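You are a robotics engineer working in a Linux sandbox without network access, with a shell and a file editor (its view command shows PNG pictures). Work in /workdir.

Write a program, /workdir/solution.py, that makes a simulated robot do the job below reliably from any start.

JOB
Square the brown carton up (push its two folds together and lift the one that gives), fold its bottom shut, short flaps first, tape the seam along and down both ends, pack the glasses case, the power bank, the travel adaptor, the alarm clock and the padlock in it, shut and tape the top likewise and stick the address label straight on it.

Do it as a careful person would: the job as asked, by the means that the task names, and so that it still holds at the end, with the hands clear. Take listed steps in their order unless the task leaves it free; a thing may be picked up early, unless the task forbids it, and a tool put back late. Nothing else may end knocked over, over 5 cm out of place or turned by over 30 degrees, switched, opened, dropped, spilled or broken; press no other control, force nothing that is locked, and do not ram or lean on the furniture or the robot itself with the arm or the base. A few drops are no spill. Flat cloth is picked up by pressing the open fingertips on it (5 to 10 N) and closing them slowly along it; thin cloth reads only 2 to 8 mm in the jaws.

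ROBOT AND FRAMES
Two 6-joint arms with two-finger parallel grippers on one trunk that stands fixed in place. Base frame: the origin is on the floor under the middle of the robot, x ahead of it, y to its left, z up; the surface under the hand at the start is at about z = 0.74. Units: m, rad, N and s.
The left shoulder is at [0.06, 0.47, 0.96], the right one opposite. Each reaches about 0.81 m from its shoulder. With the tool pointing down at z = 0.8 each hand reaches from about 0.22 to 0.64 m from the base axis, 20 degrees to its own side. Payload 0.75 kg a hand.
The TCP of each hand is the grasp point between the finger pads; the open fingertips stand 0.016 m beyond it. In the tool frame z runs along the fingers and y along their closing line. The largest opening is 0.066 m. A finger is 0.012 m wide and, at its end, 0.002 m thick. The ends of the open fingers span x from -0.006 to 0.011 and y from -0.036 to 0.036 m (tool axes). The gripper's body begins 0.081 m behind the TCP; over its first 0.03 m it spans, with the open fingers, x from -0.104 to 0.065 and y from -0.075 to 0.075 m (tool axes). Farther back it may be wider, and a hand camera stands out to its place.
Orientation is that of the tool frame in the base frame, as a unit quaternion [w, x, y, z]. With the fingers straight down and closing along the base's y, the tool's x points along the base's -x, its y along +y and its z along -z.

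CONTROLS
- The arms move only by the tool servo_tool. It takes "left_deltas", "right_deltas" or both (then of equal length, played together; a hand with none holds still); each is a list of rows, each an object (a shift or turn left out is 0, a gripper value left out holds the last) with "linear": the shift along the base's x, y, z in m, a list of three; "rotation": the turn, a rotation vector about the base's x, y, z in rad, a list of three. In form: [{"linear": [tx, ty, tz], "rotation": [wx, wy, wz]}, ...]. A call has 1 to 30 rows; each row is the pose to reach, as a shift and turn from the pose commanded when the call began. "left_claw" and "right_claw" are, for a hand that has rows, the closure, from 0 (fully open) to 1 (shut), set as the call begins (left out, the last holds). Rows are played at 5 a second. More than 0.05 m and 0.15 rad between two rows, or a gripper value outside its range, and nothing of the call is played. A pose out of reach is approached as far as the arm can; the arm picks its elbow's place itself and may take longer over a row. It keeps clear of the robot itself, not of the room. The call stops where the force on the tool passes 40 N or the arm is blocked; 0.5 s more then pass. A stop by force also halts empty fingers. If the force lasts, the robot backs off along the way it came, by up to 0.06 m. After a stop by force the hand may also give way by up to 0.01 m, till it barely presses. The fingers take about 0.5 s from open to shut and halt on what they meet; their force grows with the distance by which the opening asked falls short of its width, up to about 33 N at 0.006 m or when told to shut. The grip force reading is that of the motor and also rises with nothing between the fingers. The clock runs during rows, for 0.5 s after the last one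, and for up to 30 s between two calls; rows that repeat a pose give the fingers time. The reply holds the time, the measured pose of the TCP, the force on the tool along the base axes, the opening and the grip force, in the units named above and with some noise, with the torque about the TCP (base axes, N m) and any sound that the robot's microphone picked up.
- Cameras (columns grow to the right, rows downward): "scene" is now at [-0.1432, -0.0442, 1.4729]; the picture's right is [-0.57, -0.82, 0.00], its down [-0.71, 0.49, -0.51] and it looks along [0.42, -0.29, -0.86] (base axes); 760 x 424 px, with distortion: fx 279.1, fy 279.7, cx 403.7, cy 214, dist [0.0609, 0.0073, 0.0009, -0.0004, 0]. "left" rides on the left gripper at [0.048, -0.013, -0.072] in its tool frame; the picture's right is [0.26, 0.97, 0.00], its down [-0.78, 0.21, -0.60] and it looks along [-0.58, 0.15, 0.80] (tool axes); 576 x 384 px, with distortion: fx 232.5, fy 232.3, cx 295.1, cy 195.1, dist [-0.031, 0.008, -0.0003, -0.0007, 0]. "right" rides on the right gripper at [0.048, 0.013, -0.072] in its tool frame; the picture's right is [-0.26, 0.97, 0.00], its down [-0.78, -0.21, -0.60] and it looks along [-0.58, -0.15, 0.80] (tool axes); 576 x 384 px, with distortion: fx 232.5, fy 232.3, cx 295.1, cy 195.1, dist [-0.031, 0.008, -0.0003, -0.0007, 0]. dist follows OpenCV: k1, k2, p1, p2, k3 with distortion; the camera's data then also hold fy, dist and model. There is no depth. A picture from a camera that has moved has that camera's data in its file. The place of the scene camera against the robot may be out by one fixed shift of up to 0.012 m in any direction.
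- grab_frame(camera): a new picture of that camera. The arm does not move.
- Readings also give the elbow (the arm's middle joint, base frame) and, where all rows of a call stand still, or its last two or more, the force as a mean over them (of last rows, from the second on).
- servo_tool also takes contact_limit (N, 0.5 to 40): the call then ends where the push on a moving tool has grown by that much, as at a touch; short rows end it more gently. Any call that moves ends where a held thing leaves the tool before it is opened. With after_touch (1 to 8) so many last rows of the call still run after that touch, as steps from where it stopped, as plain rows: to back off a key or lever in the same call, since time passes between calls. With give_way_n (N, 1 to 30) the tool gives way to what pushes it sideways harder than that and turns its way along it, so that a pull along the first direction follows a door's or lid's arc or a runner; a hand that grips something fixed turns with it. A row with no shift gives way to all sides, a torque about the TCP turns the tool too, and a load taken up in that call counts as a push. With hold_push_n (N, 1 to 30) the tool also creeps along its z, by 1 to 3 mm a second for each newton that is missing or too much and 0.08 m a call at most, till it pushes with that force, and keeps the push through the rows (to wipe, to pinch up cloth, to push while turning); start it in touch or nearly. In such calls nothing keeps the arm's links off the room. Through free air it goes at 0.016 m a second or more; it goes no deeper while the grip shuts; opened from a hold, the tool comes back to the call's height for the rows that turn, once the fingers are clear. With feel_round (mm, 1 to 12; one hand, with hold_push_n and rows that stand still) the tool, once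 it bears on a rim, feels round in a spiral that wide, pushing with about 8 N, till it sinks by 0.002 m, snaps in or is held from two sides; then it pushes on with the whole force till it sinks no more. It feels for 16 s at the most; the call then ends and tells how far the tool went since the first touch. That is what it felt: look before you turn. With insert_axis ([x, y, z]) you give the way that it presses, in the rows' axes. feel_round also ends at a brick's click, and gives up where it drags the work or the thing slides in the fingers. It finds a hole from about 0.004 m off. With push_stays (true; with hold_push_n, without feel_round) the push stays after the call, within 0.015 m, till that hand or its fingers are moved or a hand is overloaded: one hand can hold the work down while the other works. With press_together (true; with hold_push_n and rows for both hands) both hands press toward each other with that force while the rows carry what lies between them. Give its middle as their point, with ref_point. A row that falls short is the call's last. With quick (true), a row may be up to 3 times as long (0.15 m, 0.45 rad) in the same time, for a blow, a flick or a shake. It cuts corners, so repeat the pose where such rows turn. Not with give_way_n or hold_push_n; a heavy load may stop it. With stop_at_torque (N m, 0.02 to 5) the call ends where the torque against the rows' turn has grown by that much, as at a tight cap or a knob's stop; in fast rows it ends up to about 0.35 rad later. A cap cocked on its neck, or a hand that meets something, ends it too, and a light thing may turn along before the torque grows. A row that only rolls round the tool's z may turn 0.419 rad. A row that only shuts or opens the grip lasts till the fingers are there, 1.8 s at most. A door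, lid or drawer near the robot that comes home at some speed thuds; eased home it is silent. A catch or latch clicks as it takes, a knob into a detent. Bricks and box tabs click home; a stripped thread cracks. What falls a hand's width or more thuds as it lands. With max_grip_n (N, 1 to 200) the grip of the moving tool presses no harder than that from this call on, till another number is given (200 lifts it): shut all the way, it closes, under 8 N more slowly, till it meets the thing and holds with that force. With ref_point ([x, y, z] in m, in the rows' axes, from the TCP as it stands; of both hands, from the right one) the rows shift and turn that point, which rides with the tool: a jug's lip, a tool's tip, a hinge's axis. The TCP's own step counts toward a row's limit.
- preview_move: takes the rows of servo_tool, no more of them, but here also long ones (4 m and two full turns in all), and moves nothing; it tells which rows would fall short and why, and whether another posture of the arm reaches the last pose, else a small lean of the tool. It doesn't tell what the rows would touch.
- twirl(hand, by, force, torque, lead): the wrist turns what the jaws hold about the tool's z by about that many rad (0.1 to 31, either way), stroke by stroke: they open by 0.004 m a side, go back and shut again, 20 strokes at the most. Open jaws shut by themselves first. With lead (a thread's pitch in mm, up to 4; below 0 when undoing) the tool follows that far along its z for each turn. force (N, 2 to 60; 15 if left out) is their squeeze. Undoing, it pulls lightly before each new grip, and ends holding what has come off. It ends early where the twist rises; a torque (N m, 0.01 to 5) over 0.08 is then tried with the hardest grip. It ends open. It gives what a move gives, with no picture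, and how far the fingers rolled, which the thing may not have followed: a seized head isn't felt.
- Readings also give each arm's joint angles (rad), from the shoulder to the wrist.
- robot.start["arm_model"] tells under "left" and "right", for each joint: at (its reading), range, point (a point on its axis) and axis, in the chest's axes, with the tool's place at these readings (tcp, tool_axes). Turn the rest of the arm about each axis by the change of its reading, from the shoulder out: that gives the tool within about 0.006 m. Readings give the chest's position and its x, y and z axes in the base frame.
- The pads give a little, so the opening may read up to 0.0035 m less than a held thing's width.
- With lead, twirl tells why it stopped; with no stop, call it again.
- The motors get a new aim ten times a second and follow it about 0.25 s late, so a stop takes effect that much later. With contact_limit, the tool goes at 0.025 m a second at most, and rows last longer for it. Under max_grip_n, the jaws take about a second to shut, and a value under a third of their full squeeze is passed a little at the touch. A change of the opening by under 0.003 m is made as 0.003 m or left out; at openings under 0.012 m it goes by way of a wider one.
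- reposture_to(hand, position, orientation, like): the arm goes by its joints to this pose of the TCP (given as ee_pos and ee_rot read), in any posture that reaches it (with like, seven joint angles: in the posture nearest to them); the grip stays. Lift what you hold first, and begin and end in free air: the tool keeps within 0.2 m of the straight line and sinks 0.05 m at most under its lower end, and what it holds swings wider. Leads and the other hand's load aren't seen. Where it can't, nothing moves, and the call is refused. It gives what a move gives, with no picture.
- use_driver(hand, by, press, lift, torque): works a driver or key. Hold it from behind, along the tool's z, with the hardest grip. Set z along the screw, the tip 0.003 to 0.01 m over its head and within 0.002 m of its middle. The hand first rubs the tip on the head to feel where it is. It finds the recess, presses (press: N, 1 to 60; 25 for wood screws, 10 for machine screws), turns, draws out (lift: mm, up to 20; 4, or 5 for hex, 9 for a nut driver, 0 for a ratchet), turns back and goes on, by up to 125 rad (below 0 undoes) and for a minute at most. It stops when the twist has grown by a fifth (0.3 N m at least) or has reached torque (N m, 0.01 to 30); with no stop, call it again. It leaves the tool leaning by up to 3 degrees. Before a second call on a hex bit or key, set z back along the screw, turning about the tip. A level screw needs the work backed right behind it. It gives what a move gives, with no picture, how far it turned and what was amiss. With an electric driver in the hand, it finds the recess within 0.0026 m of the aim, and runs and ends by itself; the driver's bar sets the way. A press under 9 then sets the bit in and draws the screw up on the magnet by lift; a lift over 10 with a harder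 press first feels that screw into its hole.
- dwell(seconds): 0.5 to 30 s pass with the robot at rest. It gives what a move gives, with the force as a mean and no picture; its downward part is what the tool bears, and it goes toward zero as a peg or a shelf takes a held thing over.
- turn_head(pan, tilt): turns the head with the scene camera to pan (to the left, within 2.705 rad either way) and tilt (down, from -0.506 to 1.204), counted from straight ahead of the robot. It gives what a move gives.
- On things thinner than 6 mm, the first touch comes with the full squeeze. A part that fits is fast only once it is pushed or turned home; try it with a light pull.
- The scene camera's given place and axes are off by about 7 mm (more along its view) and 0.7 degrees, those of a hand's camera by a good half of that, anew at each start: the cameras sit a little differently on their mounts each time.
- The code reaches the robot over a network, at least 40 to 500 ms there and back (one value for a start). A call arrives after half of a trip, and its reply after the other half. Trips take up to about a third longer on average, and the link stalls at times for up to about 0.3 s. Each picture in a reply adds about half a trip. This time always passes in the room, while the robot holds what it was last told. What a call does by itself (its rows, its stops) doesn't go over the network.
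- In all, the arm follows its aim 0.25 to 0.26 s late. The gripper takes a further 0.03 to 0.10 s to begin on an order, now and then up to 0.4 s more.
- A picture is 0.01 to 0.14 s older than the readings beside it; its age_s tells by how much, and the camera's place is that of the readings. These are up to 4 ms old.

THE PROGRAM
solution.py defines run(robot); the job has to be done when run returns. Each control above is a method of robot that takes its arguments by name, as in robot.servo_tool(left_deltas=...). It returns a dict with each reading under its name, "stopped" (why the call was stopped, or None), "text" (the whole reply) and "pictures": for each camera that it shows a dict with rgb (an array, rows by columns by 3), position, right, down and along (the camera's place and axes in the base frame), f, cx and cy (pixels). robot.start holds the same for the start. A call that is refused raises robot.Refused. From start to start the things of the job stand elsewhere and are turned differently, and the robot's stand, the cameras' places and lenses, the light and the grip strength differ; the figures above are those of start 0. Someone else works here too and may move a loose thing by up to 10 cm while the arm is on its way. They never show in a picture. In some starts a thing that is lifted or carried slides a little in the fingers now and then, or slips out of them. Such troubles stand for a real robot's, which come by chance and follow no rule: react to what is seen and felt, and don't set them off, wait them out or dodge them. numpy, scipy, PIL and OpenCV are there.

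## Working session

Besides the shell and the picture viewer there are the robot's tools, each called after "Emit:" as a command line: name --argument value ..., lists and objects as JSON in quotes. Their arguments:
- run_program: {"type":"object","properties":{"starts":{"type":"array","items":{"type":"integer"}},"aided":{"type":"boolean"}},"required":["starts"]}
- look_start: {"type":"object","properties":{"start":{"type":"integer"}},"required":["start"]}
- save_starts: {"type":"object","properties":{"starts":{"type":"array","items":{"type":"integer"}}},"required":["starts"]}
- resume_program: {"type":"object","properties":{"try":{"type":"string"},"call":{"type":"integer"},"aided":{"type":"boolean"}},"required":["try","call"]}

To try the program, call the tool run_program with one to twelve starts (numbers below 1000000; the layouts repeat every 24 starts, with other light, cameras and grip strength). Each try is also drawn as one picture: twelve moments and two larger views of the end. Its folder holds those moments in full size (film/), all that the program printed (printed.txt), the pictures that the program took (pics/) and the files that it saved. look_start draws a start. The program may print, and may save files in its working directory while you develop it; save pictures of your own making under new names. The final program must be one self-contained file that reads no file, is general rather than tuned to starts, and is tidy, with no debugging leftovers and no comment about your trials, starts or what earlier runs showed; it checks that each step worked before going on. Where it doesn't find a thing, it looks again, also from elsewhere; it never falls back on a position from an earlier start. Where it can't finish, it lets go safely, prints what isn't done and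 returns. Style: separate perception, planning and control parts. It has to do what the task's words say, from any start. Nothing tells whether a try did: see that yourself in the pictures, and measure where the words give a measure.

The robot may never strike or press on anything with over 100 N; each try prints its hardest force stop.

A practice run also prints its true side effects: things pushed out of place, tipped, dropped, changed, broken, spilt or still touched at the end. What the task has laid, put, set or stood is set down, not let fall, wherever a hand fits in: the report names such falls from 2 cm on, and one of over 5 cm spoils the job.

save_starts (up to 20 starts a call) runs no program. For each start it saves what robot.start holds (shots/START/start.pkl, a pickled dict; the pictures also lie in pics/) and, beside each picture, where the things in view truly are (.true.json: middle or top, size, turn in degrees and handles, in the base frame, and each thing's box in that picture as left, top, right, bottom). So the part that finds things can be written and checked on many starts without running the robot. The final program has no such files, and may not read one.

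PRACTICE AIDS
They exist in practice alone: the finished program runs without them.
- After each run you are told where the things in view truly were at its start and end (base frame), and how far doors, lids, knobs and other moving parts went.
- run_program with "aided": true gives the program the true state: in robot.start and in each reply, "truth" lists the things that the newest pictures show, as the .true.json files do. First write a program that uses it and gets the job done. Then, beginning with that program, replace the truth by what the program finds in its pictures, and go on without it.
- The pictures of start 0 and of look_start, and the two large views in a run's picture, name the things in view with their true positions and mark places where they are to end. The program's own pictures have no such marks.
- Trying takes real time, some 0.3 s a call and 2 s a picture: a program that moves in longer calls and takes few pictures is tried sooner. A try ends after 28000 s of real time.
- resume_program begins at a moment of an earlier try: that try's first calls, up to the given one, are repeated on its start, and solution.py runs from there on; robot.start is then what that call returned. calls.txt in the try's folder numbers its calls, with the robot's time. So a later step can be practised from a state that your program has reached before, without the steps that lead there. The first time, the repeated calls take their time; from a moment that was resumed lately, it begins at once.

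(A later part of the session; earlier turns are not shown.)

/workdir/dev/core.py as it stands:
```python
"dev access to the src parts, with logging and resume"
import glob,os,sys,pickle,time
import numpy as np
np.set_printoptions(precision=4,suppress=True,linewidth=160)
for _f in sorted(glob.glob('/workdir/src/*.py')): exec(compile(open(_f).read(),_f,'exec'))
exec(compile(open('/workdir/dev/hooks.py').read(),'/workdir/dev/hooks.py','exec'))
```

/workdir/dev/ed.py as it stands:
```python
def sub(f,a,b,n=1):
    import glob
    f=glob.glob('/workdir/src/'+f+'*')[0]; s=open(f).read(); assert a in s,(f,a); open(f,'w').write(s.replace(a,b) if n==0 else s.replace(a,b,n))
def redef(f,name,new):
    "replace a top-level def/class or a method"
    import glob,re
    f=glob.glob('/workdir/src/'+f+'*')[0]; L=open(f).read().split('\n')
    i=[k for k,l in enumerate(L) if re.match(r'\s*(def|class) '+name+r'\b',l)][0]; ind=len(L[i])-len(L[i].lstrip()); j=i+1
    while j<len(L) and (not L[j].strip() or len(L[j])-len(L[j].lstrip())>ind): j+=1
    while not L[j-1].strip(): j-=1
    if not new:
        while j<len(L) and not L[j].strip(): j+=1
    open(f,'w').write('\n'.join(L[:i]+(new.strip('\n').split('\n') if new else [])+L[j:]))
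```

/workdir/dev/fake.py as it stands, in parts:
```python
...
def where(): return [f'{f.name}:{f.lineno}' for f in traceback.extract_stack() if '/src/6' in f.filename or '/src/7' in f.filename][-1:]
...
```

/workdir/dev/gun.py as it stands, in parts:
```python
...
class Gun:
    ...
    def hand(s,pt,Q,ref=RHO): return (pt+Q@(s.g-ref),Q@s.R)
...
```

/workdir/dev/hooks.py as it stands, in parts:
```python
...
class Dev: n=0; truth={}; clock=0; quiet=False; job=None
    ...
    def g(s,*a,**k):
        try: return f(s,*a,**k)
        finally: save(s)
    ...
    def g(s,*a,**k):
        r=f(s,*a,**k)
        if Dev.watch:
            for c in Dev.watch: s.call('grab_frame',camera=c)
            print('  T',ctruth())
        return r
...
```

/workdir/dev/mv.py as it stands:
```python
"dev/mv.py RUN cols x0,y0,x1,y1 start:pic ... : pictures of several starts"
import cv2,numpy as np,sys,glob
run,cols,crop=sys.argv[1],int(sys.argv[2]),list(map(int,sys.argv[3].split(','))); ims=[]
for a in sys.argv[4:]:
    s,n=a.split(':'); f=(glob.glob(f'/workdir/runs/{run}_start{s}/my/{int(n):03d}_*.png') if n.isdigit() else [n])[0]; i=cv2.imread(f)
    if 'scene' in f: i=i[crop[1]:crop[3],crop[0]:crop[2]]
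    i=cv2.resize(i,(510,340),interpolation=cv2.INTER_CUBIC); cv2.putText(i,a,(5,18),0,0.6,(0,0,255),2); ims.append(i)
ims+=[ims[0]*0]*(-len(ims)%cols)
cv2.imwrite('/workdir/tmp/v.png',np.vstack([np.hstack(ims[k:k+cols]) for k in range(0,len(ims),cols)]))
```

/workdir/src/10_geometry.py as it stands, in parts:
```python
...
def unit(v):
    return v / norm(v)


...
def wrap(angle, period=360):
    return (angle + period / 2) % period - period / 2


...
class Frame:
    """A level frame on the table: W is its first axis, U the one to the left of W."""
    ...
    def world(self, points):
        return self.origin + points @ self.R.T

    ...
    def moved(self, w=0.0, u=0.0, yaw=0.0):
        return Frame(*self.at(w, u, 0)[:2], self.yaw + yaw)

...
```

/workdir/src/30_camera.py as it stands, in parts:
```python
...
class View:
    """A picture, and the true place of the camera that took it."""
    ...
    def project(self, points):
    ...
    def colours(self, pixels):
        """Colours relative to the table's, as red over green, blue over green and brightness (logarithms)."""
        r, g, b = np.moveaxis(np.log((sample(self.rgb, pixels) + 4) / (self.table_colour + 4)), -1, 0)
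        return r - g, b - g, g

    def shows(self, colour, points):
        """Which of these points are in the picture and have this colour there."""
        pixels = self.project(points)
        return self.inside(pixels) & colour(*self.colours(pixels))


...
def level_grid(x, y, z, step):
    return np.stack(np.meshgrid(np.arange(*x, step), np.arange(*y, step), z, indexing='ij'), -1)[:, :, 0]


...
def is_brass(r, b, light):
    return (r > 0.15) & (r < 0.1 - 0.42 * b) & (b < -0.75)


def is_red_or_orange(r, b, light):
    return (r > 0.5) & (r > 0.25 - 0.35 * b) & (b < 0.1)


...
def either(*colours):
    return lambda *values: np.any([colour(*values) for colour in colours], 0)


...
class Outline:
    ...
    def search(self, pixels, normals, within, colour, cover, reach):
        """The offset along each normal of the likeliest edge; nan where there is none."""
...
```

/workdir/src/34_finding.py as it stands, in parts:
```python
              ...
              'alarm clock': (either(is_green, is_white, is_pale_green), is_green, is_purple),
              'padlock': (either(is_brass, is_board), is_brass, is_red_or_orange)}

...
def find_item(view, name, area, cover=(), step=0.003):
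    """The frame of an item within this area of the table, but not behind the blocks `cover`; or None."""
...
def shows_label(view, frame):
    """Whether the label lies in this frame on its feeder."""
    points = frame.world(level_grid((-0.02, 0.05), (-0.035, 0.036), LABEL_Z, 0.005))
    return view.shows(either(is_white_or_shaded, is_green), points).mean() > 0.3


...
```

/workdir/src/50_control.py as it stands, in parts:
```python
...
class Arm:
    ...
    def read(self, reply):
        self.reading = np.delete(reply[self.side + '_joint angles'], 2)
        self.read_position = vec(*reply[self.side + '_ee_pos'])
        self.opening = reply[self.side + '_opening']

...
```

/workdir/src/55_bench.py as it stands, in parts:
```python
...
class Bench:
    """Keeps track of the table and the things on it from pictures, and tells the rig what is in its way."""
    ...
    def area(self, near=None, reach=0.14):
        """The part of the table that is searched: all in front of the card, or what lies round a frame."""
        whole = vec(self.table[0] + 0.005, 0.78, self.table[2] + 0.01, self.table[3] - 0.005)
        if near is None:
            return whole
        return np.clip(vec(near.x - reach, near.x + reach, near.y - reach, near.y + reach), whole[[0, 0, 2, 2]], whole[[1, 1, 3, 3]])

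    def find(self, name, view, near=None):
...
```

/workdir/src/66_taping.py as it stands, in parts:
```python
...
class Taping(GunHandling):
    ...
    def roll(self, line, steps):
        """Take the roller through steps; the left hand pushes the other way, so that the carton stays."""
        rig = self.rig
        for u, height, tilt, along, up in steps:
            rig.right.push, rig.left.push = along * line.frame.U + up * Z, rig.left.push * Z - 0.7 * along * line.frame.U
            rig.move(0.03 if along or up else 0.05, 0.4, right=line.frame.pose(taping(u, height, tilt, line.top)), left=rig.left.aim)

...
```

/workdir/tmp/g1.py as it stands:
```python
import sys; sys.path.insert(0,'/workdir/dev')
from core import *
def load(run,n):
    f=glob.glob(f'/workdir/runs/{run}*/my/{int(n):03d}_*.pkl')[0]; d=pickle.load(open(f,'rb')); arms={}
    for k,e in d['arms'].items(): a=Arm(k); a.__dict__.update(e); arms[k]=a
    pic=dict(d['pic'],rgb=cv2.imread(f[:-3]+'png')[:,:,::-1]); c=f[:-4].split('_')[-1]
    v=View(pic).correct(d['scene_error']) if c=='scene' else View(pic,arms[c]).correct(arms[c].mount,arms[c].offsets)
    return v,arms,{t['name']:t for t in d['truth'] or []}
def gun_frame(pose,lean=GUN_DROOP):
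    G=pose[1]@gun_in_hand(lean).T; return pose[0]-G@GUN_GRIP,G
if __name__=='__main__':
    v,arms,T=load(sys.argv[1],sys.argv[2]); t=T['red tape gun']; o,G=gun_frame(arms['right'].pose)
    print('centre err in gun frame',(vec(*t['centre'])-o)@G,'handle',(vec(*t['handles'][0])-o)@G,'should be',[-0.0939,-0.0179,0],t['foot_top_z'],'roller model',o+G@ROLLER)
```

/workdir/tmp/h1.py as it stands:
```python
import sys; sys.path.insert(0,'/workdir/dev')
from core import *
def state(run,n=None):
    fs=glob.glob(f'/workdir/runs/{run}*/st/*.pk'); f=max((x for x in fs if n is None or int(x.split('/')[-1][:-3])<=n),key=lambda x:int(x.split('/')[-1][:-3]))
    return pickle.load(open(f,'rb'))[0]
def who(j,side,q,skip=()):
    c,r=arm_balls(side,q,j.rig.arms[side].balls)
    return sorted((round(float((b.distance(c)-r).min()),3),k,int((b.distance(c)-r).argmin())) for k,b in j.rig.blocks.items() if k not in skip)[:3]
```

```bash
cd /workdir; cat > tmp/l1.py <<'E'
import sys,re; sys.path.insert(0,'/workdir/tmp')
from g1 import *; from h1 import state
for d in sorted(glob.glob('/workdir/runs/1[0-9][0-9]_*')):
    try: L=open(d+'/log.txt').read()
    except: continue
    m=re.search(r'^PRE (\d+)',L,re.M)
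    if not m: continue
    run=d.split('/')[-1]; n=int(m.group(1)); ns=[k for k in sorted(int(os.path.basename(f)[:-9]) for f in glob.glob(d+'/my/*_left.pkl')) if k>=n][:2]
    j=state(run,ns[-1]); o=[]
    for k in ns:
        v,_,_=load(run,k); v.table_colour=j.bench.tints['left']; f=j.bench.places['label']
        pts=f.world(level_grid((-0.02, 0.05), (-0.035, 0.036), LABEL_Z, 0.005)); r,b,l=v.colours(v.project(pts))
        o.append(f"{np.percentile(l,(25,50,75)).round(2)} w={v.shows(either(is_white,is_green),pts).mean():.2f} ws={v.shows(either(is_white_or_shaded,is_green),pts).mean():.2f}")
    print(run,*o)
E
python3 tmp/l1.py
```

```text
120_start0 [0.22 0.29 0.32] w=0.96 ws=0.96 [-0.81 -0.74 -0.7 ] w=0.00 ws=0.00
120_start23 [-0.45  0.22  0.28] w=0.68 ws=0.72 [-0.8  -0.74 -0.71] w=0.00 ws=0.00
123_start27 [0.21 0.31 0.36] w=1.00 ws=1.00 [-0.89 -0.84 -0.8 ] w=0.00 ws=0.00
126_start10 [0.25 0.33 0.36] w=0.93 ws=0.93 [-0.67 -0.59 -0.5 ] w=0.00 ws=0.44
126_start13 [0.3  0.37 0.37] w=0.93 ws=0.93 [-0.77 -0.7  -0.6 ] w=0.00 ws=0.16
126_start15 [0.26 0.33 0.33] w=0.93 ws=0.93 [-0.64 -0.57 -0.52] w=0.00 ws=0.50
126_start17 [0.24 0.29 0.32] w=0.87 ws=0.91 [-0.9  -0.82 -0.74] w=0.00 ws=0.00
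126_start9 [0.27 0.37 0.41] w=0.93 ws=0.93 [-0.79 -0.74 -0.7 ] w=0.00 ws=0.00
```

```bash
cd /workdir; python3 - <<'E'
import sys; sys.path.insert(0,'dev')
from ed import *
sub('34',"return view.shows(either(is_white_or_shaded, is_green), points).mean() > 0.3","return view.shows(either(is_white, is_green), points).mean() > 0.3")
E
ls runs/126_start11/my | awk -F_ '$1>=540 && $1<=572 || $1>=745 && $1<=850' | grep png | tr '\n' ' '; grep -E "^MOVE|^PUSH|^WHERE" runs/126_start11/log.txt | cut -c1-110 | head -30
```

```text
547_scene.png 550_scene.png 553_right.png 565_scene.png 568_scene.png 571_right.png 747_scene.png 750_scene.png 753_right.png 755_right.png 767_scene.png 770_scene.png 773_right.png 775_right.png 787_scene.png 790_scene.png 797_scene.png 800_scene.png 803_right.png 815_scene.png 818_scene.png 821_right.png 833_scene.png 836_scene.png 843_scene.png 846_scene.png 849_right.png MOVE travel adaptor ('left', (0, 75, 0, 0), (0.5200, 0.1200, 30.0))
PUSH 68 padlock (0.5919, 0.0353, 129.8) -0.2 None
MOVE padlock ('left', (0, 120, -12, 0), (0.4000, 0.2600, 90.0))
MOVE glasses case None
MOVE alarm clock ('left', (0, 90, 0, 0), (0.4200, 0.0800, 30.0))
MOVE glasses case None
MOVE padlock None
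MOVE power bank None
MOVE alarm clock ('right', (0, 45, 0, 0), (0.4200, -0.4200, 30.0))
MOVE glasses case None
MOVE glasses case None
MOVE padlock ('left', (0, 90, 0, 0), (0.4000, 0.1000, 60.0))
MOVE glasses case None
MOVE power bank None
MOVE padlock ('right', (0, 60, 0, 0), (0.4000, -0.4200, 60.0))
MOVE glasses case None
WHERE 553 Trouble attempt:27 pack_next:77 stow:43 take:160 home_in:145
MOVE glasses case None
WHERE 571 Trouble attempt:27 pack_next:77 stow:43 take:160 home_in:145
MOVE glasses case None
MOVE power bank ('left', (0, 90, 0, 0), (0.4200, 0.0400, 0.0))
MOVE glasses case None
MOVE travel adaptor None
MOVE power bank ('right', (180, 120, 0, 0), (0.4200, -0.5200, 0.0))
MOVE glasses case None
MOVE glasses case None
MOVE travel adaptor ('left', (0, 75, 0, 0), (0.4400, 0.0600, 30.0))
MOVE glasses case None
MOVE travel adaptor ('right', (0, 60, 0, 0), (0.4200, -0.5000, 30.0))
MOVE glasses case None
```

```bash
cd /workdir; python3 dev/mv.py 126 3 250,50,700,350 11:550 11:553 11:753 11:755 11:803 11:849; grep -E "^MOVE|^PUSH|^WHERE" runs/126_start11/log.txt | cut -c1-110 | sed -n 31,40p
```

```text
MOVE glasses case None
MOVE glasses case ('left', (0, 120, 0, 0.042), (0.4400, 0.0200, 180.0))
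MOVE glasses case ('right', (0, 120, 0, 0), (0.4600, -0.5800, 180.0))
WHERE 755 Trouble attempt:27 pack_next:77 stow:43 take:160 home_in:150
PUSH 790 padlock (0.4000, -0.4200, 60.0) -0.4 ('right', array([ 0.046, -0.027,  0.   ]))
WHERE 803 Trouble attempt:27 pack_next:77 stow:43 take:160 home_in:145
WHERE 821 Trouble attempt:27 pack_next:77 stow:43 take:160 home_in:145
PUSH 836 padlock (0.4201, -0.4439, 49.6) -0.4 ('right', array([0.04 , 0.046, 0.   ]))
WHERE 849 Trouble attempt:27 pack_next:77 stow:43 take:160 home_in:150
WHERE 867 Trouble attempt:27 pack_next:77 stow:43 take:160 home_in:150
```

View /workdir/tmp/v.png

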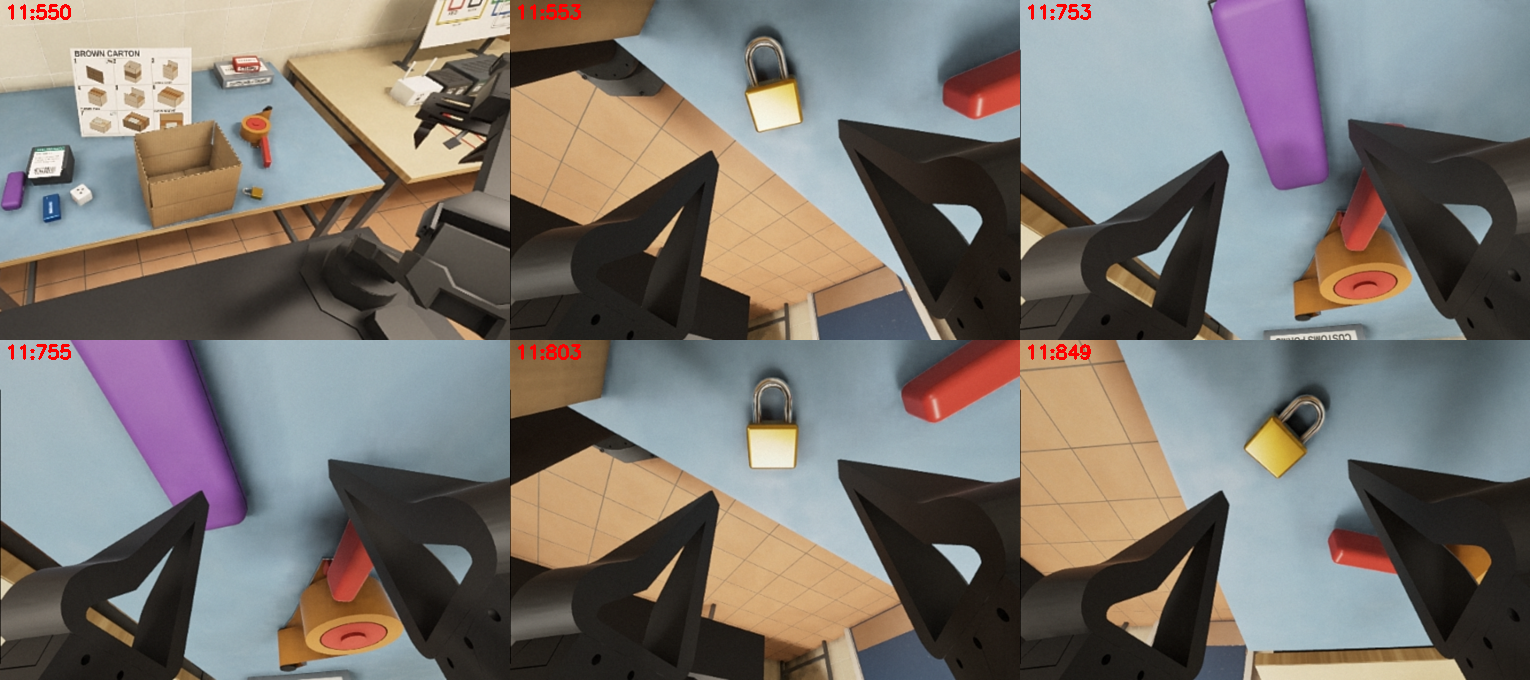

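```bash
cd /workdir; cat > tmp/p1.py <<'E'
import sys,re; sys.path.insert(0,'/workdir/tmp')
from g1 import *; from h1 import state
run=sys.argv[1]
for a in sys.argv[2:]:
    n,name=a.split(':'); n=int(n); name=[k for k in ITEMS if k.startswith(name)][0]
    j=state(run,n-1); v,_,T=load(run,n); v.table_colour=j.bench.tints[v.side or 'scene']; last=j.bench.places[name]
    f=j.bench.find(name,v,last); t=T.get(name)
    tf=t and Frame(*t['centre'][:2],t['yaw']).moved(w=-0.0135*(name=='padlock'))
    c=tf and np.round(v.colours(v.project(tf.at(0,0,TABLE_Z+ITEMS[name].height))),2)
    print(n,v.side,'last',last,'found',f,'true',tf,c)
E
python3 tmp/p1.py 126_start11 553:pad 571:pad 753:gl 755:gl 773:gl 803:pad 846:pad 849:pad 864:pad 867:pad 941:pad 1033:pad; sed -n 135,288p src/30_camera.py | grep -n "def " 
```

```text
553 right last (0.4000, -0.4200, 60.0) found None true (0.3993, -0.4002, -30.0) [ 0.28 -0.3  -0.4 ]
571 right last (0.4000, -0.4200, 60.0) found None true (0.3993, -0.4002, -30.0) [ 0.31 -0.3  -0.76]
753 right last (0.4600, -0.5800, 180.0) found (0.4579, -0.5806, -1.0) true (0.4610, -0.5850, 0.0) [ 0.55  0.46 -0.43]
755 right last (0.4579, -0.5806, 179.0) found (0.4346, -0.6291, -1.4) true (0.4410, -0.6280, -1.0) [ 0.52  0.42 -0.43]
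773 right last (0.4346, -0.6291, 178.6) found (0.4345, -0.6301, -1.6) true (0.4410, -0.6280, -1.0) [ 0.55  0.44 -0.45]
803 right last (0.4201, -0.4439, 49.6) found None true (0.4241, -0.4241, -54.0) [ 0.13 -0.09 -0.52]
846 None last (0.4201, -0.4439, 49.6) found (0.4534, -0.4048, 100.5) true (0.4521, -0.3858, -49.0) [ 0.26 -0.32 -0.44]
849 right last (0.4534, -0.4048, 100.5) found (0.4460, -0.4065, 41.2) true (0.4521, -0.3858, -49.0) [ 0.29 -0.28 -0.67]
864 None last (0.4460, -0.4065, 41.2) found (0.4519, -0.4032, 380.4) true (0.4521, -0.3858, -49.0) [ 0.25 -0.34 -0.43]
867 right last (0.4460, -0.4065, 41.2) found (0.4599, -0.3975, 212.5) true (0.4521, -0.3858, -49.0) [ 0.24 -0.19 -0.72]
941 right last (0.4902, -0.3928, 320.4) found (0.4885, -0.3940, 70.1) true (0.4822, -0.3746, -19.0) [ 0.23 -0.2  -0.48]
1033 right last (0.5474, -0.4313, 365.2) found (0.5430, -0.4377, 50.4) true (0.5407, -0.4143, -40.0) [ 0.26 -0.22 -0.32]
1:def is_bare_board(r, b, light):
5:def is_gun(r, b, light):
9:def is_tape_or_its_rim(r, b, light):
13:def either(*colours):
19:def entry_depth(solid, origin, rays):
28:def in_sight(eye, points, blocks):
41:    def __init__(self, view, solids, colour, reach, cover=is_dark, inner=False):
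64:    def spread(view, solids):
84:    def search(self, pixels, normals, within, colour, cover, reach):
103:    def points(self, corners):
107:    def errors(self, corners):
112:def improve(errors, values, prior, spread, tolerance, rounds=4):
123:def fit(views, shape, guess, spread, colour, reaches=(8, 5, 3, 2), **options):
129:        def errors(trial):
137:def coverage(view, solids, colour=is_bare_board):
146:def slid_over(view, shape, guess, colour=is_bare_board):
```

```bash
cd /workdir; cat > tmp/p2.py <<'E'
"collect hand pictures of items on the table"
import sys,re; sys.path.insert(0,'/workdir/tmp')
from g1 import *; from h1 import state
out=[]; seen=set()
for d in sorted(glob.glob('/workdir/runs/*_start*'))[::-1]:
    run=d.split('/')[-1]
    if int(run[:3])<70: continue
    try: j=state(run); tints=j.bench.tints; table=j.bench.table
    except Exception as e: continue
    for f in sorted(glob.glob(d+'/my/*.pkl')):
        n,c=os.path.basename(f)[:-4].split('_'); D=pickle.load(open(f,'rb'))
        if not D['truth'] or c not in tints or int(n)<45: continue
        for t in D['truth']:
            name=t['name']
            if name not in ITEMS or abs(t['centre'][2]-TABLE_Z-ITEMS[name].height/2)>0.002: continue
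            p=vec(*D['pic']['position']); dd=vec(*t['centre'])-p
            if c!='scene' and (norm(dd)>0.2 or unit(dd)@D['pic']['along']<0.75): continue
            if c=='scene' and name!='padlock': continue
            key=(run.split('_')[1],name,c,*np.round(t['centre'],2),*np.round(p,2))
            if key in seen: continue
            seen.add(key); out.append((run,int(n),c,name,t['centre'],t['yaw'],tints[c],table))
pickle.dump(out,open('tmp/items.pk','wb'))
import collections; print(collections.Counter((o[2]=='scene',o[3]) for o in out)); print(len({o[0].split('_')[1] for o in out}))
E
python3 tmp/p2.py; du -sh runs
```

```text
Counter({(False, 'padlock'): 169, (False, 'travel adaptor'): 163, (False, 'alarm clock'): 162, (False, 'power bank'): 144, (False, 'glasses case'): 132, (True, 'padlock'): 73})
21
71G	runs
```

```bash
cd /workdir; sed -n 135,262p src/30_camera.py
```

```text
def is_bare_board(r, b, light):
    return is_board(r, b, light) & ~is_tape(r, b, light)


def is_gun(r, b, light):
    return is_red_or_orange(r, b, light) | is_tape(r, b, light)


def is_tape_or_its_rim(r, b, light):
    return (r > 0.4) & (b < -0.55) & (r - b > 1.15)


def either(*colours):
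    return lambda *values: np.any([colour(*values) for colour in colours], 0)


# ======================================================================== perception: fitting shapes

def entry_depth(solid, origin, rays):
    """How far along each ray a convex solid begins; inf where the ray misses it."""
    planes = ConvexHull(solid).equations
    slope = rays @ planes[:, :3].T
    depth = -(planes[:, :3] @ origin + planes[:, 3]) / np.where(slope == 0, 1e-12, slope)
    near, far = np.where(slope < 0, depth, 0).max(1), np.where(slope >= 0, depth, np.inf).min(1)
    return np.where(near < far, near, np.inf)


def in_sight(eye, points, blocks):
    """Which points are not behind one of the blocks."""
    depths = [entry_depth(block.corners, eye, points.reshape(-1, 3) - eye).reshape(points.shape[:-1]) for block in blocks]
    return np.min([np.full(points.shape[:-1], np.inf)] + depths, 0) > 1


class Outline:
    """Points on the visible contours of convex solids, each matched with an edge in a picture.

    The edge has the solids' colour on its inner side. One with the colour `cover` on its outer side is taken for
    something in front. Contours within the silhouette count only with `inner`.
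    """

    def __init__(self, view, solids, colour, reach, cover=is_dark, inner=False):
        self.view = view
        corners = np.concatenate(solids)
        self.ends, self.share, owner = self.spread(view, solids)
        points = self.points(corners)
        pixels = view.project(points)
        along = view.project(points + 1e-4 * (corners[self.ends[:, 1]] - corners[self.ends[:, 0]])) - pixels
        self.normals = along[:, ::-1] * (1, -1) / (norm(along, axis=1, keepdims=True) + 1e-12)
        keep = view.inside(pixels, 4) & ((points - view.position) @ view.axes[:, 2] > 0.03)
        within = np.zeros(len(points), bool)
        if len(solids) > 1 and len(points):
            rays, beside = points - view.position, view.rays(pixels + 2.5 * self.normals)
            for i, solid in enumerate(solids):
                keep &= (owner == i) | (entry_depth(solid, view.position, rays) > 1 - 0.002 / norm(rays, axis=1))
                within |= (owner != i) & np.isfinite(entry_depth(solid, view.position, beside))
        keep &= inner | ~within
        self.expected = keep.sum()
        offsets = self.search(pixels[keep], self.normals[keep], within[keep], colour, cover, reach)
        keep[keep] = np.isfinite(offsets)
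        self.ends, self.share, self.normals = self.ends[keep], self.share[keep], self.normals[keep]
        self.found = pixels[keep] + offsets[np.isfinite(offsets), None] * self.normals

    @staticmethod
    def spread(view, solids):
        """For points spread round each solid's contour: the corners they lie between, where, and the solid."""
        ends, share, owner, first = [], [], [], 0
        for number, solid in enumerate(solids):
            directions = np.r_[[ZERO], solid - view.position]
            hull = ConvexHull(directions)
            touching = (hull.simplices == 0).any(1)
            pairs = np.sort(hull.simplices[touching])[:, 1:] - 1
            directions = directions[1:] / norm(directions[1:], axis=1, keepdims=True)
            backward = (np.cross(*directions[pairs.T]) * hull.equations[touching, :3]).sum(1) > 0
            pairs[backward] = pairs[backward, ::-1]
            lengths = np.r_[0, np.cumsum(norm(directions[pairs[:, 0]] - directions[pairs[:, 1]], axis=1))]
            marks = np.linspace(0, lengths[-1], int(np.clip(lengths[-1] * view.focal[0] / 4, 0, 150)), endpoint=False)
            place = np.interp(marks + lengths[-1] / 400, lengths, np.arange(len(lengths)))
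            ends.append(first + pairs[place.astype(int)])
            share.append(place % 1)
            owner.append(np.full(len(place), number))
            first += len(solid)
        return np.concatenate(ends), np.concatenate(share), np.concatenate(owner)

    def search(self, pixels, normals, within, colour, cover, reach):
        """The offset along each normal of the likeliest edge; nan where there is none."""
        steps = np.arange(-reach - 3, reach + 3.1, 0.5)
        lines = pixels[:, None] + steps[:, None] * normals[:, None]
        tangents = normals[:, None, ::-1] * (1, -1)
        rgb = sum(sample(self.view.rgb, lines + k * tangents) for k in (-1, 0, 1)) / (3 * self.view.table_colour)
        change = rgb[:, 8:-4] - rgb[:, 4:-8]
        level = change.mean(-1, keepdims=True)
        strength = np.hypot(norm(change - level, axis=-1), level[..., 0] * np.where(within, 1, 0.3)[:, None])
        values = self.view.colours(lines)
        own, covered = colour(*values), cover(*values) | ~self.view.inside(lines, 0)
        fits = own[:, 1:-11] & ~covered[:, 12:] & ~covered[:, 11:-1] & (within[:, None] | ~own[:, 11:-1])
        before, here, after = strength[:, :-2], strength[:, 1:-1], strength[:, 2:]
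        peaks = fits[:, 1:-1] & (here > before) & (here >= after) & (here > 0.03)
        score = peaks * np.minimum(here, 0.25) / (1 + (steps[7:-7] / reach) ** 2 * 2)
        best = np.arange(len(score)), score.argmax(1)
        bend = np.minimum(before[best] - 2 * here[best] + after[best], -1e-9)
        return np.where(score[best] > 0, steps[7:-7][best[1]] + 0.25 * (before[best] - after[best]) / bend, np.nan)

    def points(self, corners):
        a, b = corners[self.ends[:, 0]], corners[self.ends[:, 1]]
        return a + self.share[:, None] * (b - a)

    def errors(self, corners):
        """How many pixels the solids with these corners lie from the matched edges."""
        return ((self.view.project(self.points(corners)) - self.found) * self.normals).sum(1)


def improve(errors, values, prior, spread, tolerance, rounds=4):
    """Robust Gauss-Newton steps on errors(values), with values drawn toward a prior of this spread."""
    for _ in range(rounds):
        now = errors(values)
        slopes = np.array([errors(values + 0.01 * step) - now for step in np.diag(spread)]).T / 0.01
        weights = 1 / (1 + (now / tolerance) ** 2) ** 2 / (1.5 * tolerance) ** 2
        matrix = slopes.T @ (weights[:, None] * slopes) + np.eye(len(values))
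        values = values - spread * np.linalg.solve(matrix, slopes.T @ (weights * now) + (values - prior) / spread)
    return values


def fit(views, shape, guess, spread, colour, reaches=(8, 5, 3, 2), **options):
    """Fit the solids shape(values) to the views; gives the values and the share of the contour that agrees."""
    values, spread = vec(*guess), vec(*spread)
    for reach in reaches:
        outlines = [Outline(view, shape(values), colour, reach, **options) for view in views]
```

```bash
cd /workdir; df -h . | tail -1; cat > tmp/p3.py <<'E'
"evaluate find_item on the collected pictures"
import sys,re; sys.path.insert(0,'/workdir/tmp')
from g1 import *
from multiprocessing import Pool
only=sys.argv[1:] 
def one(o):
    run,n,c,name,centre,yaw,tint,table=o
    try: v,_,T=load(run,n)
    except Exception: return None
    v.table_colour=tint; b=Bench.__new__(Bench); b.table=table
    t=Frame(*centre[:2],yaw+90).moved(w=-0.0135) if name=='padlock' else Frame(*centre[:2],yaw)
    f=find_item(v,name,b.area(t,0.11+ITEMS[name].length/2))
    top=np.round(v.colours(v.project(t.at(0,0,TABLE_Z+ITEMS[name].height))),2)
    sym={'padlock':360,'glasses case':180,'power bank':180}.get(name,90)
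    return run,n,c,name,(None if f is None else (round(norm((f.origin-t.origin)[:2])*1000),round(abs(wrap(f.yaw-t.yaw,sym))))),top
if __name__=='__main__':
    cv2.setNumThreads(1)
    D=[o for o in pickle.load(open('tmp/items.pk','rb')) if not only or any(o[3].startswith(k) for k in only)]
    R=[r for r in Pool(2).map(one,D) if r]; pickle.dump(R,open('tmp/items_r.pk','wb'))
    for name in ITEMS:
      for sc in (0,1):
        S=[r for r in R if r[3]==name and (r[2]=='scene')==sc]
        if not S: continue
        bad=[r for r in S if r[4] is None or r[4][0]>(25 if sc else 16) or r[4][1]>(25 if sc else 12)]
        print(name,sc,len(S),'bad',len(bad),' '.join(f"{r[0].replace('start','')}:{r[1]}{r[4]}" for r in bad[:22]))
E
time python3 tmp/p3.py
```

```text
/dev/vda        252G   72G  9.3G  89% /
glasses case 0 132 bad 4 120_0:444(20, 0) 120_0:446(20, 1) 118_1:483(17, 0) 113_4:52(20, 1)
power bank 0 144 bad 14 126_15:55None 120_23:52(31, 0) 120_0:464(20, 1) 120_0:466(20, 1) 118_2:479(23, 1) 118_2:481(24, 1) 118_12:110(19, 0) 118_1:54None 118_1:56None 118_1:501None 118_1:503None 115_8:171(22, 5) 113_6:84None 112_14:51(23, 0)
travel adaptor 0 163 bad 4 126_9:71None 126_9:73None 118_1:540None 118_1:542None
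alarm clock 0 162 bad 14 126_15:478(17, 1) 126_15:480(18, 1) 126_15:538(17, 1) 126_15:540(17, 2) 120_0:525(24, 1) 120_0:527(25, 1) 118_1:560None 118_1:562None 112_16:490None 112_14:82None 107_14:423None 104_14:266None 100_14:263None 091_14:49None
padlock 0 169 bad 39 126_15:480None 126_15:538None 126_15:540None 126_11:1005None 126_11:1051None 126_11:1097(155, 168) 126_11:1183(3, 118) 126_11:553None 126_11:803None 126_11:867(12, 166) 126_11:895None 126_11:913None 126_11:959None 126_10:56None 126_10:565None 120_27:489(7, 24) 120_27:491(5, 36) 120_0:464(21, 60) 120_0:466(19, 30) 120_0:527(34, 2) 120_0:545(20, 1) 120_0:547(21, 0)
padlock 1 73 bad 14 126_13:119(6, 105) 126_11:1002(4, 82) 126_11:1027(3, 40) 126_11:1073(2, 53) 126_11:1119None 126_11:843(3, 59) 126_11:935(1, 111) 125_0:393(14, 44) 120_23:100(3, 154) 118_1:122None 115_7:48(3, 159) 115_7:112(3, 106) 113_7:81(2, 130) 111_8:116(2, 164)
real	0m26.664s
user	0m50.311s
sys	0m0.652s
```

```bash
cd /workdir; du -sh runs/126_start11/* | sort -h | tail -5; du -sh runs/0* 2>/dev/null | sort -h | tail -3; du -shc runs/0*/pics | tail -1; du -shc runs/0*/my | tail -1;  du -shc runs/1*/pics | tail -1; du -shc runs/*/st | tail -1
```

```text
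1.3M	runs/126_start11/film.png
3.0M	runs/126_start11/film
84M	runs/126_start11/my
84M	runs/126_start11/pics
3.7G	runs/126_start11/st
42M	runs/092_start14
68M	runs/006_start38
70M	runs/006_start14
458M	total
1004M	total
1.8G	total
65G	total
```

```bash
cd /workdir; cat >> dev/hooks.py <<'E'
def _get(s):
    if '_jpg' not in s.__dict__: s._jpg=cv2.imencode('.jpg',s.rgb.astype(np.uint8),[cv2.IMWRITE_JPEG_QUALITY,92])[1]
    return dict(s.__dict__,rgb=None)
def _set(s,d):
    s.__dict__.update(d)
    if s.rgb is None: s.rgb=cv2.imdecode(s._jpg,1).astype(np.float32)
View.__getstate__=_get; View.__setstate__=_set
E
python3 - <<'E'
import glob,os,re
# thin out my own saved program states: keep those at the beginnings of steps and the last one
for d in sorted(glob.glob('/workdir/runs/*_start*')):
    n=int(os.path.basename(d)[:3])
    if n>=126 or os.path.basename(d)=='120_start0': continue
    fs=glob.glob(d+'/st/*.pk')
    if not fs: continue
    try: keep={int(x) for x in re.findall(r'^STEP.*? (\d+)(?: t=.*)?$',open(d+'/log.txt').read(),re.M)}
    except Exception: keep=set()
    num=lambda f:int(os.path.basename(f).split('.')[0]); keep.add(max(map(num,fs)))
    for f in fs:
        if num(f) not in keep: os.remove(f)
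E
df -h . | tail -1
python3 - <<'E'
import re
s=open('/workdir/tmp/p3.py').read()
s=s.replace("    v.table_colour=tint;","    if c!='scene' and norm(np.cross(vec(*centre)-v.hand[0],v.hand[1][:,2]))>0.05: return None\n    v.table_colour=tint;").replace("(25 if sc else 16)","25")
open('/workdir/tmp/p3.py','w').write(s)
E
python3 tmp/p3.py
```

```text
/dev/vda        252G   28G   54G  35% /
glasses case 0 122 bad 0 
power bank 0 130 bad 5 120_23:52(31, 0) 118_1:54None 118_1:56None 118_1:501None 118_1:503None
travel adaptor 0 133 bad 2 118_1:540None 118_1:542None
alarm clock 0 124 bad 2 118_1:560None 118_1:562None
padlock 0 139 bad 19 126_11:1005None 126_11:1051None 126_11:1097(155, 168) 126_11:1183(3, 118) 126_11:553None 126_11:803None 126_11:867(12, 166) 126_11:895None 126_11:913None 126_11:959None 118_2:134(13, 173) 118_2:149(18, 158) 118_2:151(16, 177) 118_12:595None 118_12:615None 118_1:580None 118_1:582None 115_7:99(4, 17) 113_2:126(8, 20)
padlock 1 73 bad 14 126_13:119(6, 105) 126_11:1002(4, 82) 126_11:1027(3, 40) 126_11:1073(2, 53) 126_11:1119None 126_11:843(3, 59) 126_11:935(1, 111) 125_0:393(14, 44) 120_23:100(3, 154) 118_1:122None 115_7:48(3, 159) 115_7:112(3, 106) 113_7:81(2, 130) 111_8:116(2, 164)
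```

```bash
cd /workdir; cat > tmp/p4.py <<'E'
"crops round the item: run:n:name ..."
import sys,re; sys.path.insert(0,'/workdir/tmp')
from g1 import *
D={(o[0].replace('start',''),o[1],o[3][:3]):o for o in pickle.load(open('tmp/items.pk','rb'))}; ims=[]
for a in sys.argv[1:]:
    r,n,k=(a.split(':')+['pad'])[:3]; run,n,c,name,centre,yaw,tint,table=D[r,int(n),k]; v,_,T=load(run,n); v.table_colour=tint
    t=Frame(*centre[:2],yaw+90).moved(w=-0.0135) if name=='padlock' else Frame(*centre[:2],yaw)
    p=v.project(vec(*centre)); s=90 if c!='scene' else 18
    im=cv2.warpAffine(v.rgb[:,:,::-1].astype(np.uint8),np.array([[125/s,0,125-p[0]*125/s],[0,125/s,125-p[1]*125/s]]),(250,250),flags=cv2.INTER_CUBIC)
    top=np.median(np.array(v.colours(v.project(t.world(level_grid((-.012,.013),(-.012,.013),TABLE_Z+ITEMS[name].height,0.004))))).reshape(3,-1),1).round(2)
    cv2.putText(im,a,(3,14),0,0.5,(0,0,255),1); cv2.putText(im,str(top),(3,244),0,0.5,(0,0,255),1); ims.append(im)
ims+=[ims[0]*0]*(-len(ims)%6)
cv2.imwrite('/workdir/tmp/v.png',np.vstack([np.hstack(ims[k:k+6]) for k in range(0,len(ims),6)]))
E
python3 tmp/p4.py 126_11:{553,867,895,1097,1183} 118_2:{134,149} 118_12:595 118_1:580 115_7:99 118_1:54:pow 118_1:560:ala 126_13:119 126_11:{843,1119} 120_23:100 115_7:48 111_8:116
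```

```text
(no output)
```

View /workdir/tmp/v.png

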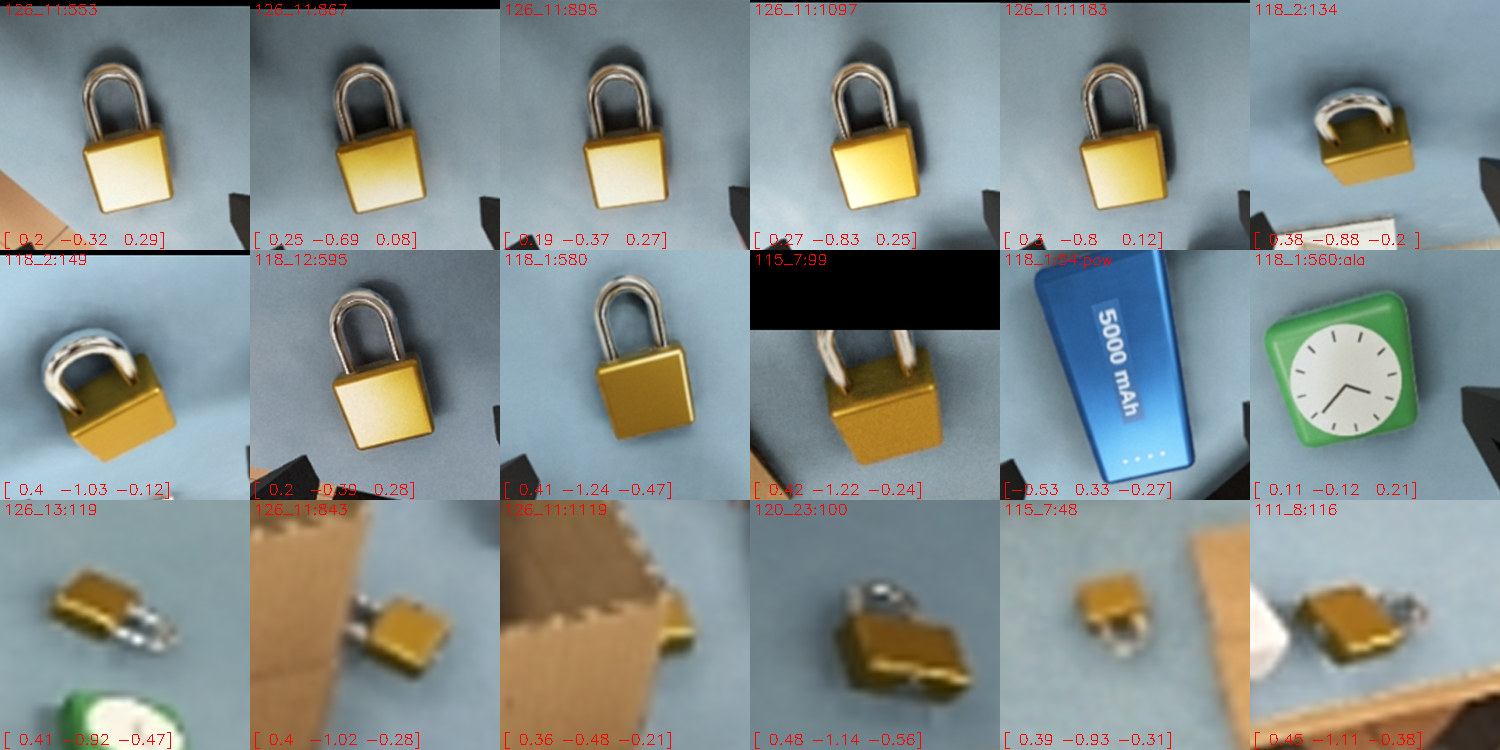

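```bash
cd /workdir; sed -i "s#f=glob.glob(f'/workdir/runs/{run}\*/my/{int(n):03d}_\*.pkl')\[0\]#f=(glob.glob(f'/workdir/runs/{run}/my/{int(n):03d}_*.pkl') or glob.glob(f'/workdir/runs/{run}*/my/{int(n):03d}_*.pkl'))[0]#" tmp/g1.py
sed -i "s#fs=glob.glob(f'/workdir/runs/{run}\*/st/\*.pk');#fs=glob.glob(f'/workdir/runs/{run}/st/*.pk') or glob.glob(f'/workdir/runs/{run}*/st/*.pk');#" tmp/h1.py
python3 tmp/p2.py; python3 - <<'E'
import sys; sys.path.insert(0,'dev')
from ed import *
sub('30',"    return (r > 0.15) & (r < 0.1 - 0.42 * b) & (b < -0.75)","    return (r > 0.15) & (r < 0.1 - 0.42 * b) & (b < np.where(light > 0.05, -0.25, -0.75))")
E
python3 tmp/p3.py
```

```text
Counter({(False, 'padlock'): 169, (False, 'travel adaptor'): 163, (False, 'alarm clock'): 162, (False, 'power bank'): 144, (False, 'glasses case'): 132, (True, 'padlock'): 73})
21
glasses case 0 122 bad 0 
power bank 0 130 bad 1 120_23:52(31, 0)
travel adaptor 0 133 bad 0 
alarm clock 0 124 bad 0 
padlock 0 139 bad 11 126_11:1005(10, 162) 126_11:553None 126_11:803None 126_11:895None 126_11:913(9, 164) 126_11:959(4, 145) 118_2:134(13, 173) 118_2:149(18, 158) 118_2:151(16, 177) 115_7:99(4, 17) 113_2:126(8, 20)
padlock 1 73 bad 13 126_13:119(6, 105) 126_11:1002(4, 82) 126_11:1027(3, 40) 126_11:1073(2, 53) 126_11:1119None 126_11:843(3, 59) 126_11:935(1, 111) 125_0:393(14, 44) 120_23:100(3, 154) 115_7:48(3, 159) 115_7:112(3, 106) 113_7:81(2, 130) 111_8:116(2, 164)
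```

```bash
cd /workdir; python3 - <<'E'
import sys; sys.path.insert(0,'dev')
from ed import *
sub('30',"def is_red_or_orange(","def is_glare(r, b, light):\n    return (r > 0.1) & (b < -0.08) & (light > 0.2)\n\n\ndef is_red_or_orange(")
sub('34',"(either(is_brass, is_board), is_brass,","(either(is_brass, is_board, is_glare), is_brass,")
E
python3 tmp/p3.py pad
cat > tmp/p5.py <<'E'
import sys,re; sys.path.insert(0,'/workdir/tmp')
from g1 import *
import core
G=core.find_item.__globals__
D=[o for o in pickle.load(open('tmp/items.pk','rb')) if o[3]=='padlock']; S=[]
for run,n,c,name,centre,yaw,tint,table in D:
    v,_,T=load(run,n)
    if c!='scene' and norm(np.cross(vec(*centre)-v.hand[0],v.hand[1][:,2]))>0.05: continue
    v.table_colour=tint; b=Bench.__new__(Bench); b.table=table; t=Frame(*centre[:2],yaw+90).moved(w=-0.0135)
    got=[]; old=G['toward_shackle']; G['toward_shackle']=lambda v,b:(got.append(b),b)[1]
    f=find_item(v,name,b.area(t,0.11+ITEMS[name].length/2)); G['toward_shackle']=old
    if f: v.rgb=v.rgb.astype(np.uint8); S.append((run,n,v,t,got[0],f))
del View.__getstate__,View.__setstate__
pickle.dump(S,open('tmp/pad.pk','wb')); print(len(S))
for sc in (0,1):
    e=np.array([(norm((g.origin-t.origin)[:2])*1000,norm((f.origin-t.origin)[:2])*1000,abs(wrap(g.yaw-t.yaw,90)),abs(wrap(f.yaw-t.yaw,90))) for _,_,v,t,g,f in S if (v.side is None)==sc]); print(np.percentile(e,(50,90,97),axis=0).round(1))
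E
python3 tmp/p5.py
```

```text
padlock 0 139 bad 5 118_2:134(13, 173) 118_2:149(17, 161) 118_2:151(16, 177) 115_7:99(3, 20) 113_2:126(8, 20)
padlock 1 73 bad 13 126_13:119(6, 105) 126_11:1002(4, 82) 126_11:1027(3, 40) 126_11:1073(2, 53) 126_11:1119None 126_11:843(3, 59) 126_11:935(1, 111) 125_0:393(14, 44) 120_23:100(3, 154) 115_7:48(3, 159) 115_7:112(3, 106) 113_7:81(2, 130) 111_8:116(2, 164)
211
[[ 4.2  4.9  3.   0.5]
 [10.1 10.  10.   1.6]
 [16.4 15.  10.   4.7]]
[[ 4.9  5.4  9.   8.3]
 [10.1  9.9 26.  26. ]
 [11.9 13.8 38.  37.5]]
```

```bash
cd /workdir; cat > tmp/p6.py <<'E'
import sys; sys.path.insert(0,'/workdir/tmp')
from g1 import *
del View.__getstate__,View.__setstate__
S=pickle.load(open('tmp/pad.pk','rb'))
for s in S: s[2].rgb=s[2].rgb.astype(np.float32)
def var(view,body,pts,mode):
    frames=[body.moved(yaw=y) for y in range(0,360,5)]
    r,b,light=view.colours(view.project(np.array([f.world(pts) for f in frames])))
    if mode==0: steel=np.where((r>0.3)|(r<0)|(np.abs(b+0.15)>0.25)|(light<-1.1),0,r-b).mean(1)
    if mode==1: steel=np.where((r>0.3)|(r<0)|(np.abs(b+0.1)>0.15)|(light<-1.1),0,r-b).mean(1)
    if mode==2: steel=(np.where((r>0.3)|(r<0)|(np.abs(b+0.1)>0.15)|(light<-1.1),0,r-b)-0.2*(b<-0.35)).mean(1)
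    if mode==3: steel=(np.where((r>0.3)|(r<0)|(np.abs(b+0.1)>0.15)|(light<-1.1),0,r-b)-0.2*(b<-0.35)).mean(1)+0.3*np.clip(light,-0.8,0.3).std(1)
    if mode==4: steel=(np.where((r>0.3)|(r<0)|(np.abs(b+0.1)>0.15)|(light<-1.1),0,r-b)).mean(1)+0.3*np.where(b<-0.35,0,np.clip(light,-0.8,0.3)).std(1)
    return frames[np.argmax(sum(np.roll(steel,k) for k in range(-2,3)))]
P={'a':level_grid((0.027,0.043),(-0.012,0.013),TABLE_Z+0.01,0.003).reshape(-1,3),'b':level_grid((0.03,0.046),(-0.012,0.013),TABLE_Z+0.01,0.003).reshape(-1,3)}
for k,pts in P.items():
  for mode in range(5):
    o=[]
    for use in (4,5):
      for sc in (0,1):
        e=np.array([abs(wrap(var(s[2],s[use],pts,mode).yaw-s[3].yaw,360)) for s in S if (s[2].side is None)==sc]); o.append(f"{(e>25).sum():2d}/{np.median(e):4.1f}")
    print(k,mode,*o)
E
python3 tmp/p6.py
```

```text
a 0  3/ 2.0 12/ 5.0  4/ 1.1 25/ 8.0
a 1  2/ 3.0  9/ 4.5  0/ 1.4 10/ 4.4
a 2  5/ 3.0  9/ 4.5  4/ 1.4  9/ 4.1
a 3  5/ 4.0 10/ 3.0  1/ 3.5  9/ 5.3
a 4  0/ 4.0  9/ 3.0  0/ 1.6 12/ 5.4
b 0  2/ 2.0 12/ 5.0  4/ 0.8 20/ 6.3
b 1  1/ 2.0 12/ 4.5  2/ 0.9 16/ 5.4
b 2  2/ 2.0 12/ 5.0  2/ 1.1 14/ 5.3
b 3  1/ 3.0 10/ 3.0  2/ 1.2 17/ 5.3
b 4  0/ 3.0 10/ 3.0  1/ 0.9 16/ 5.2
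```

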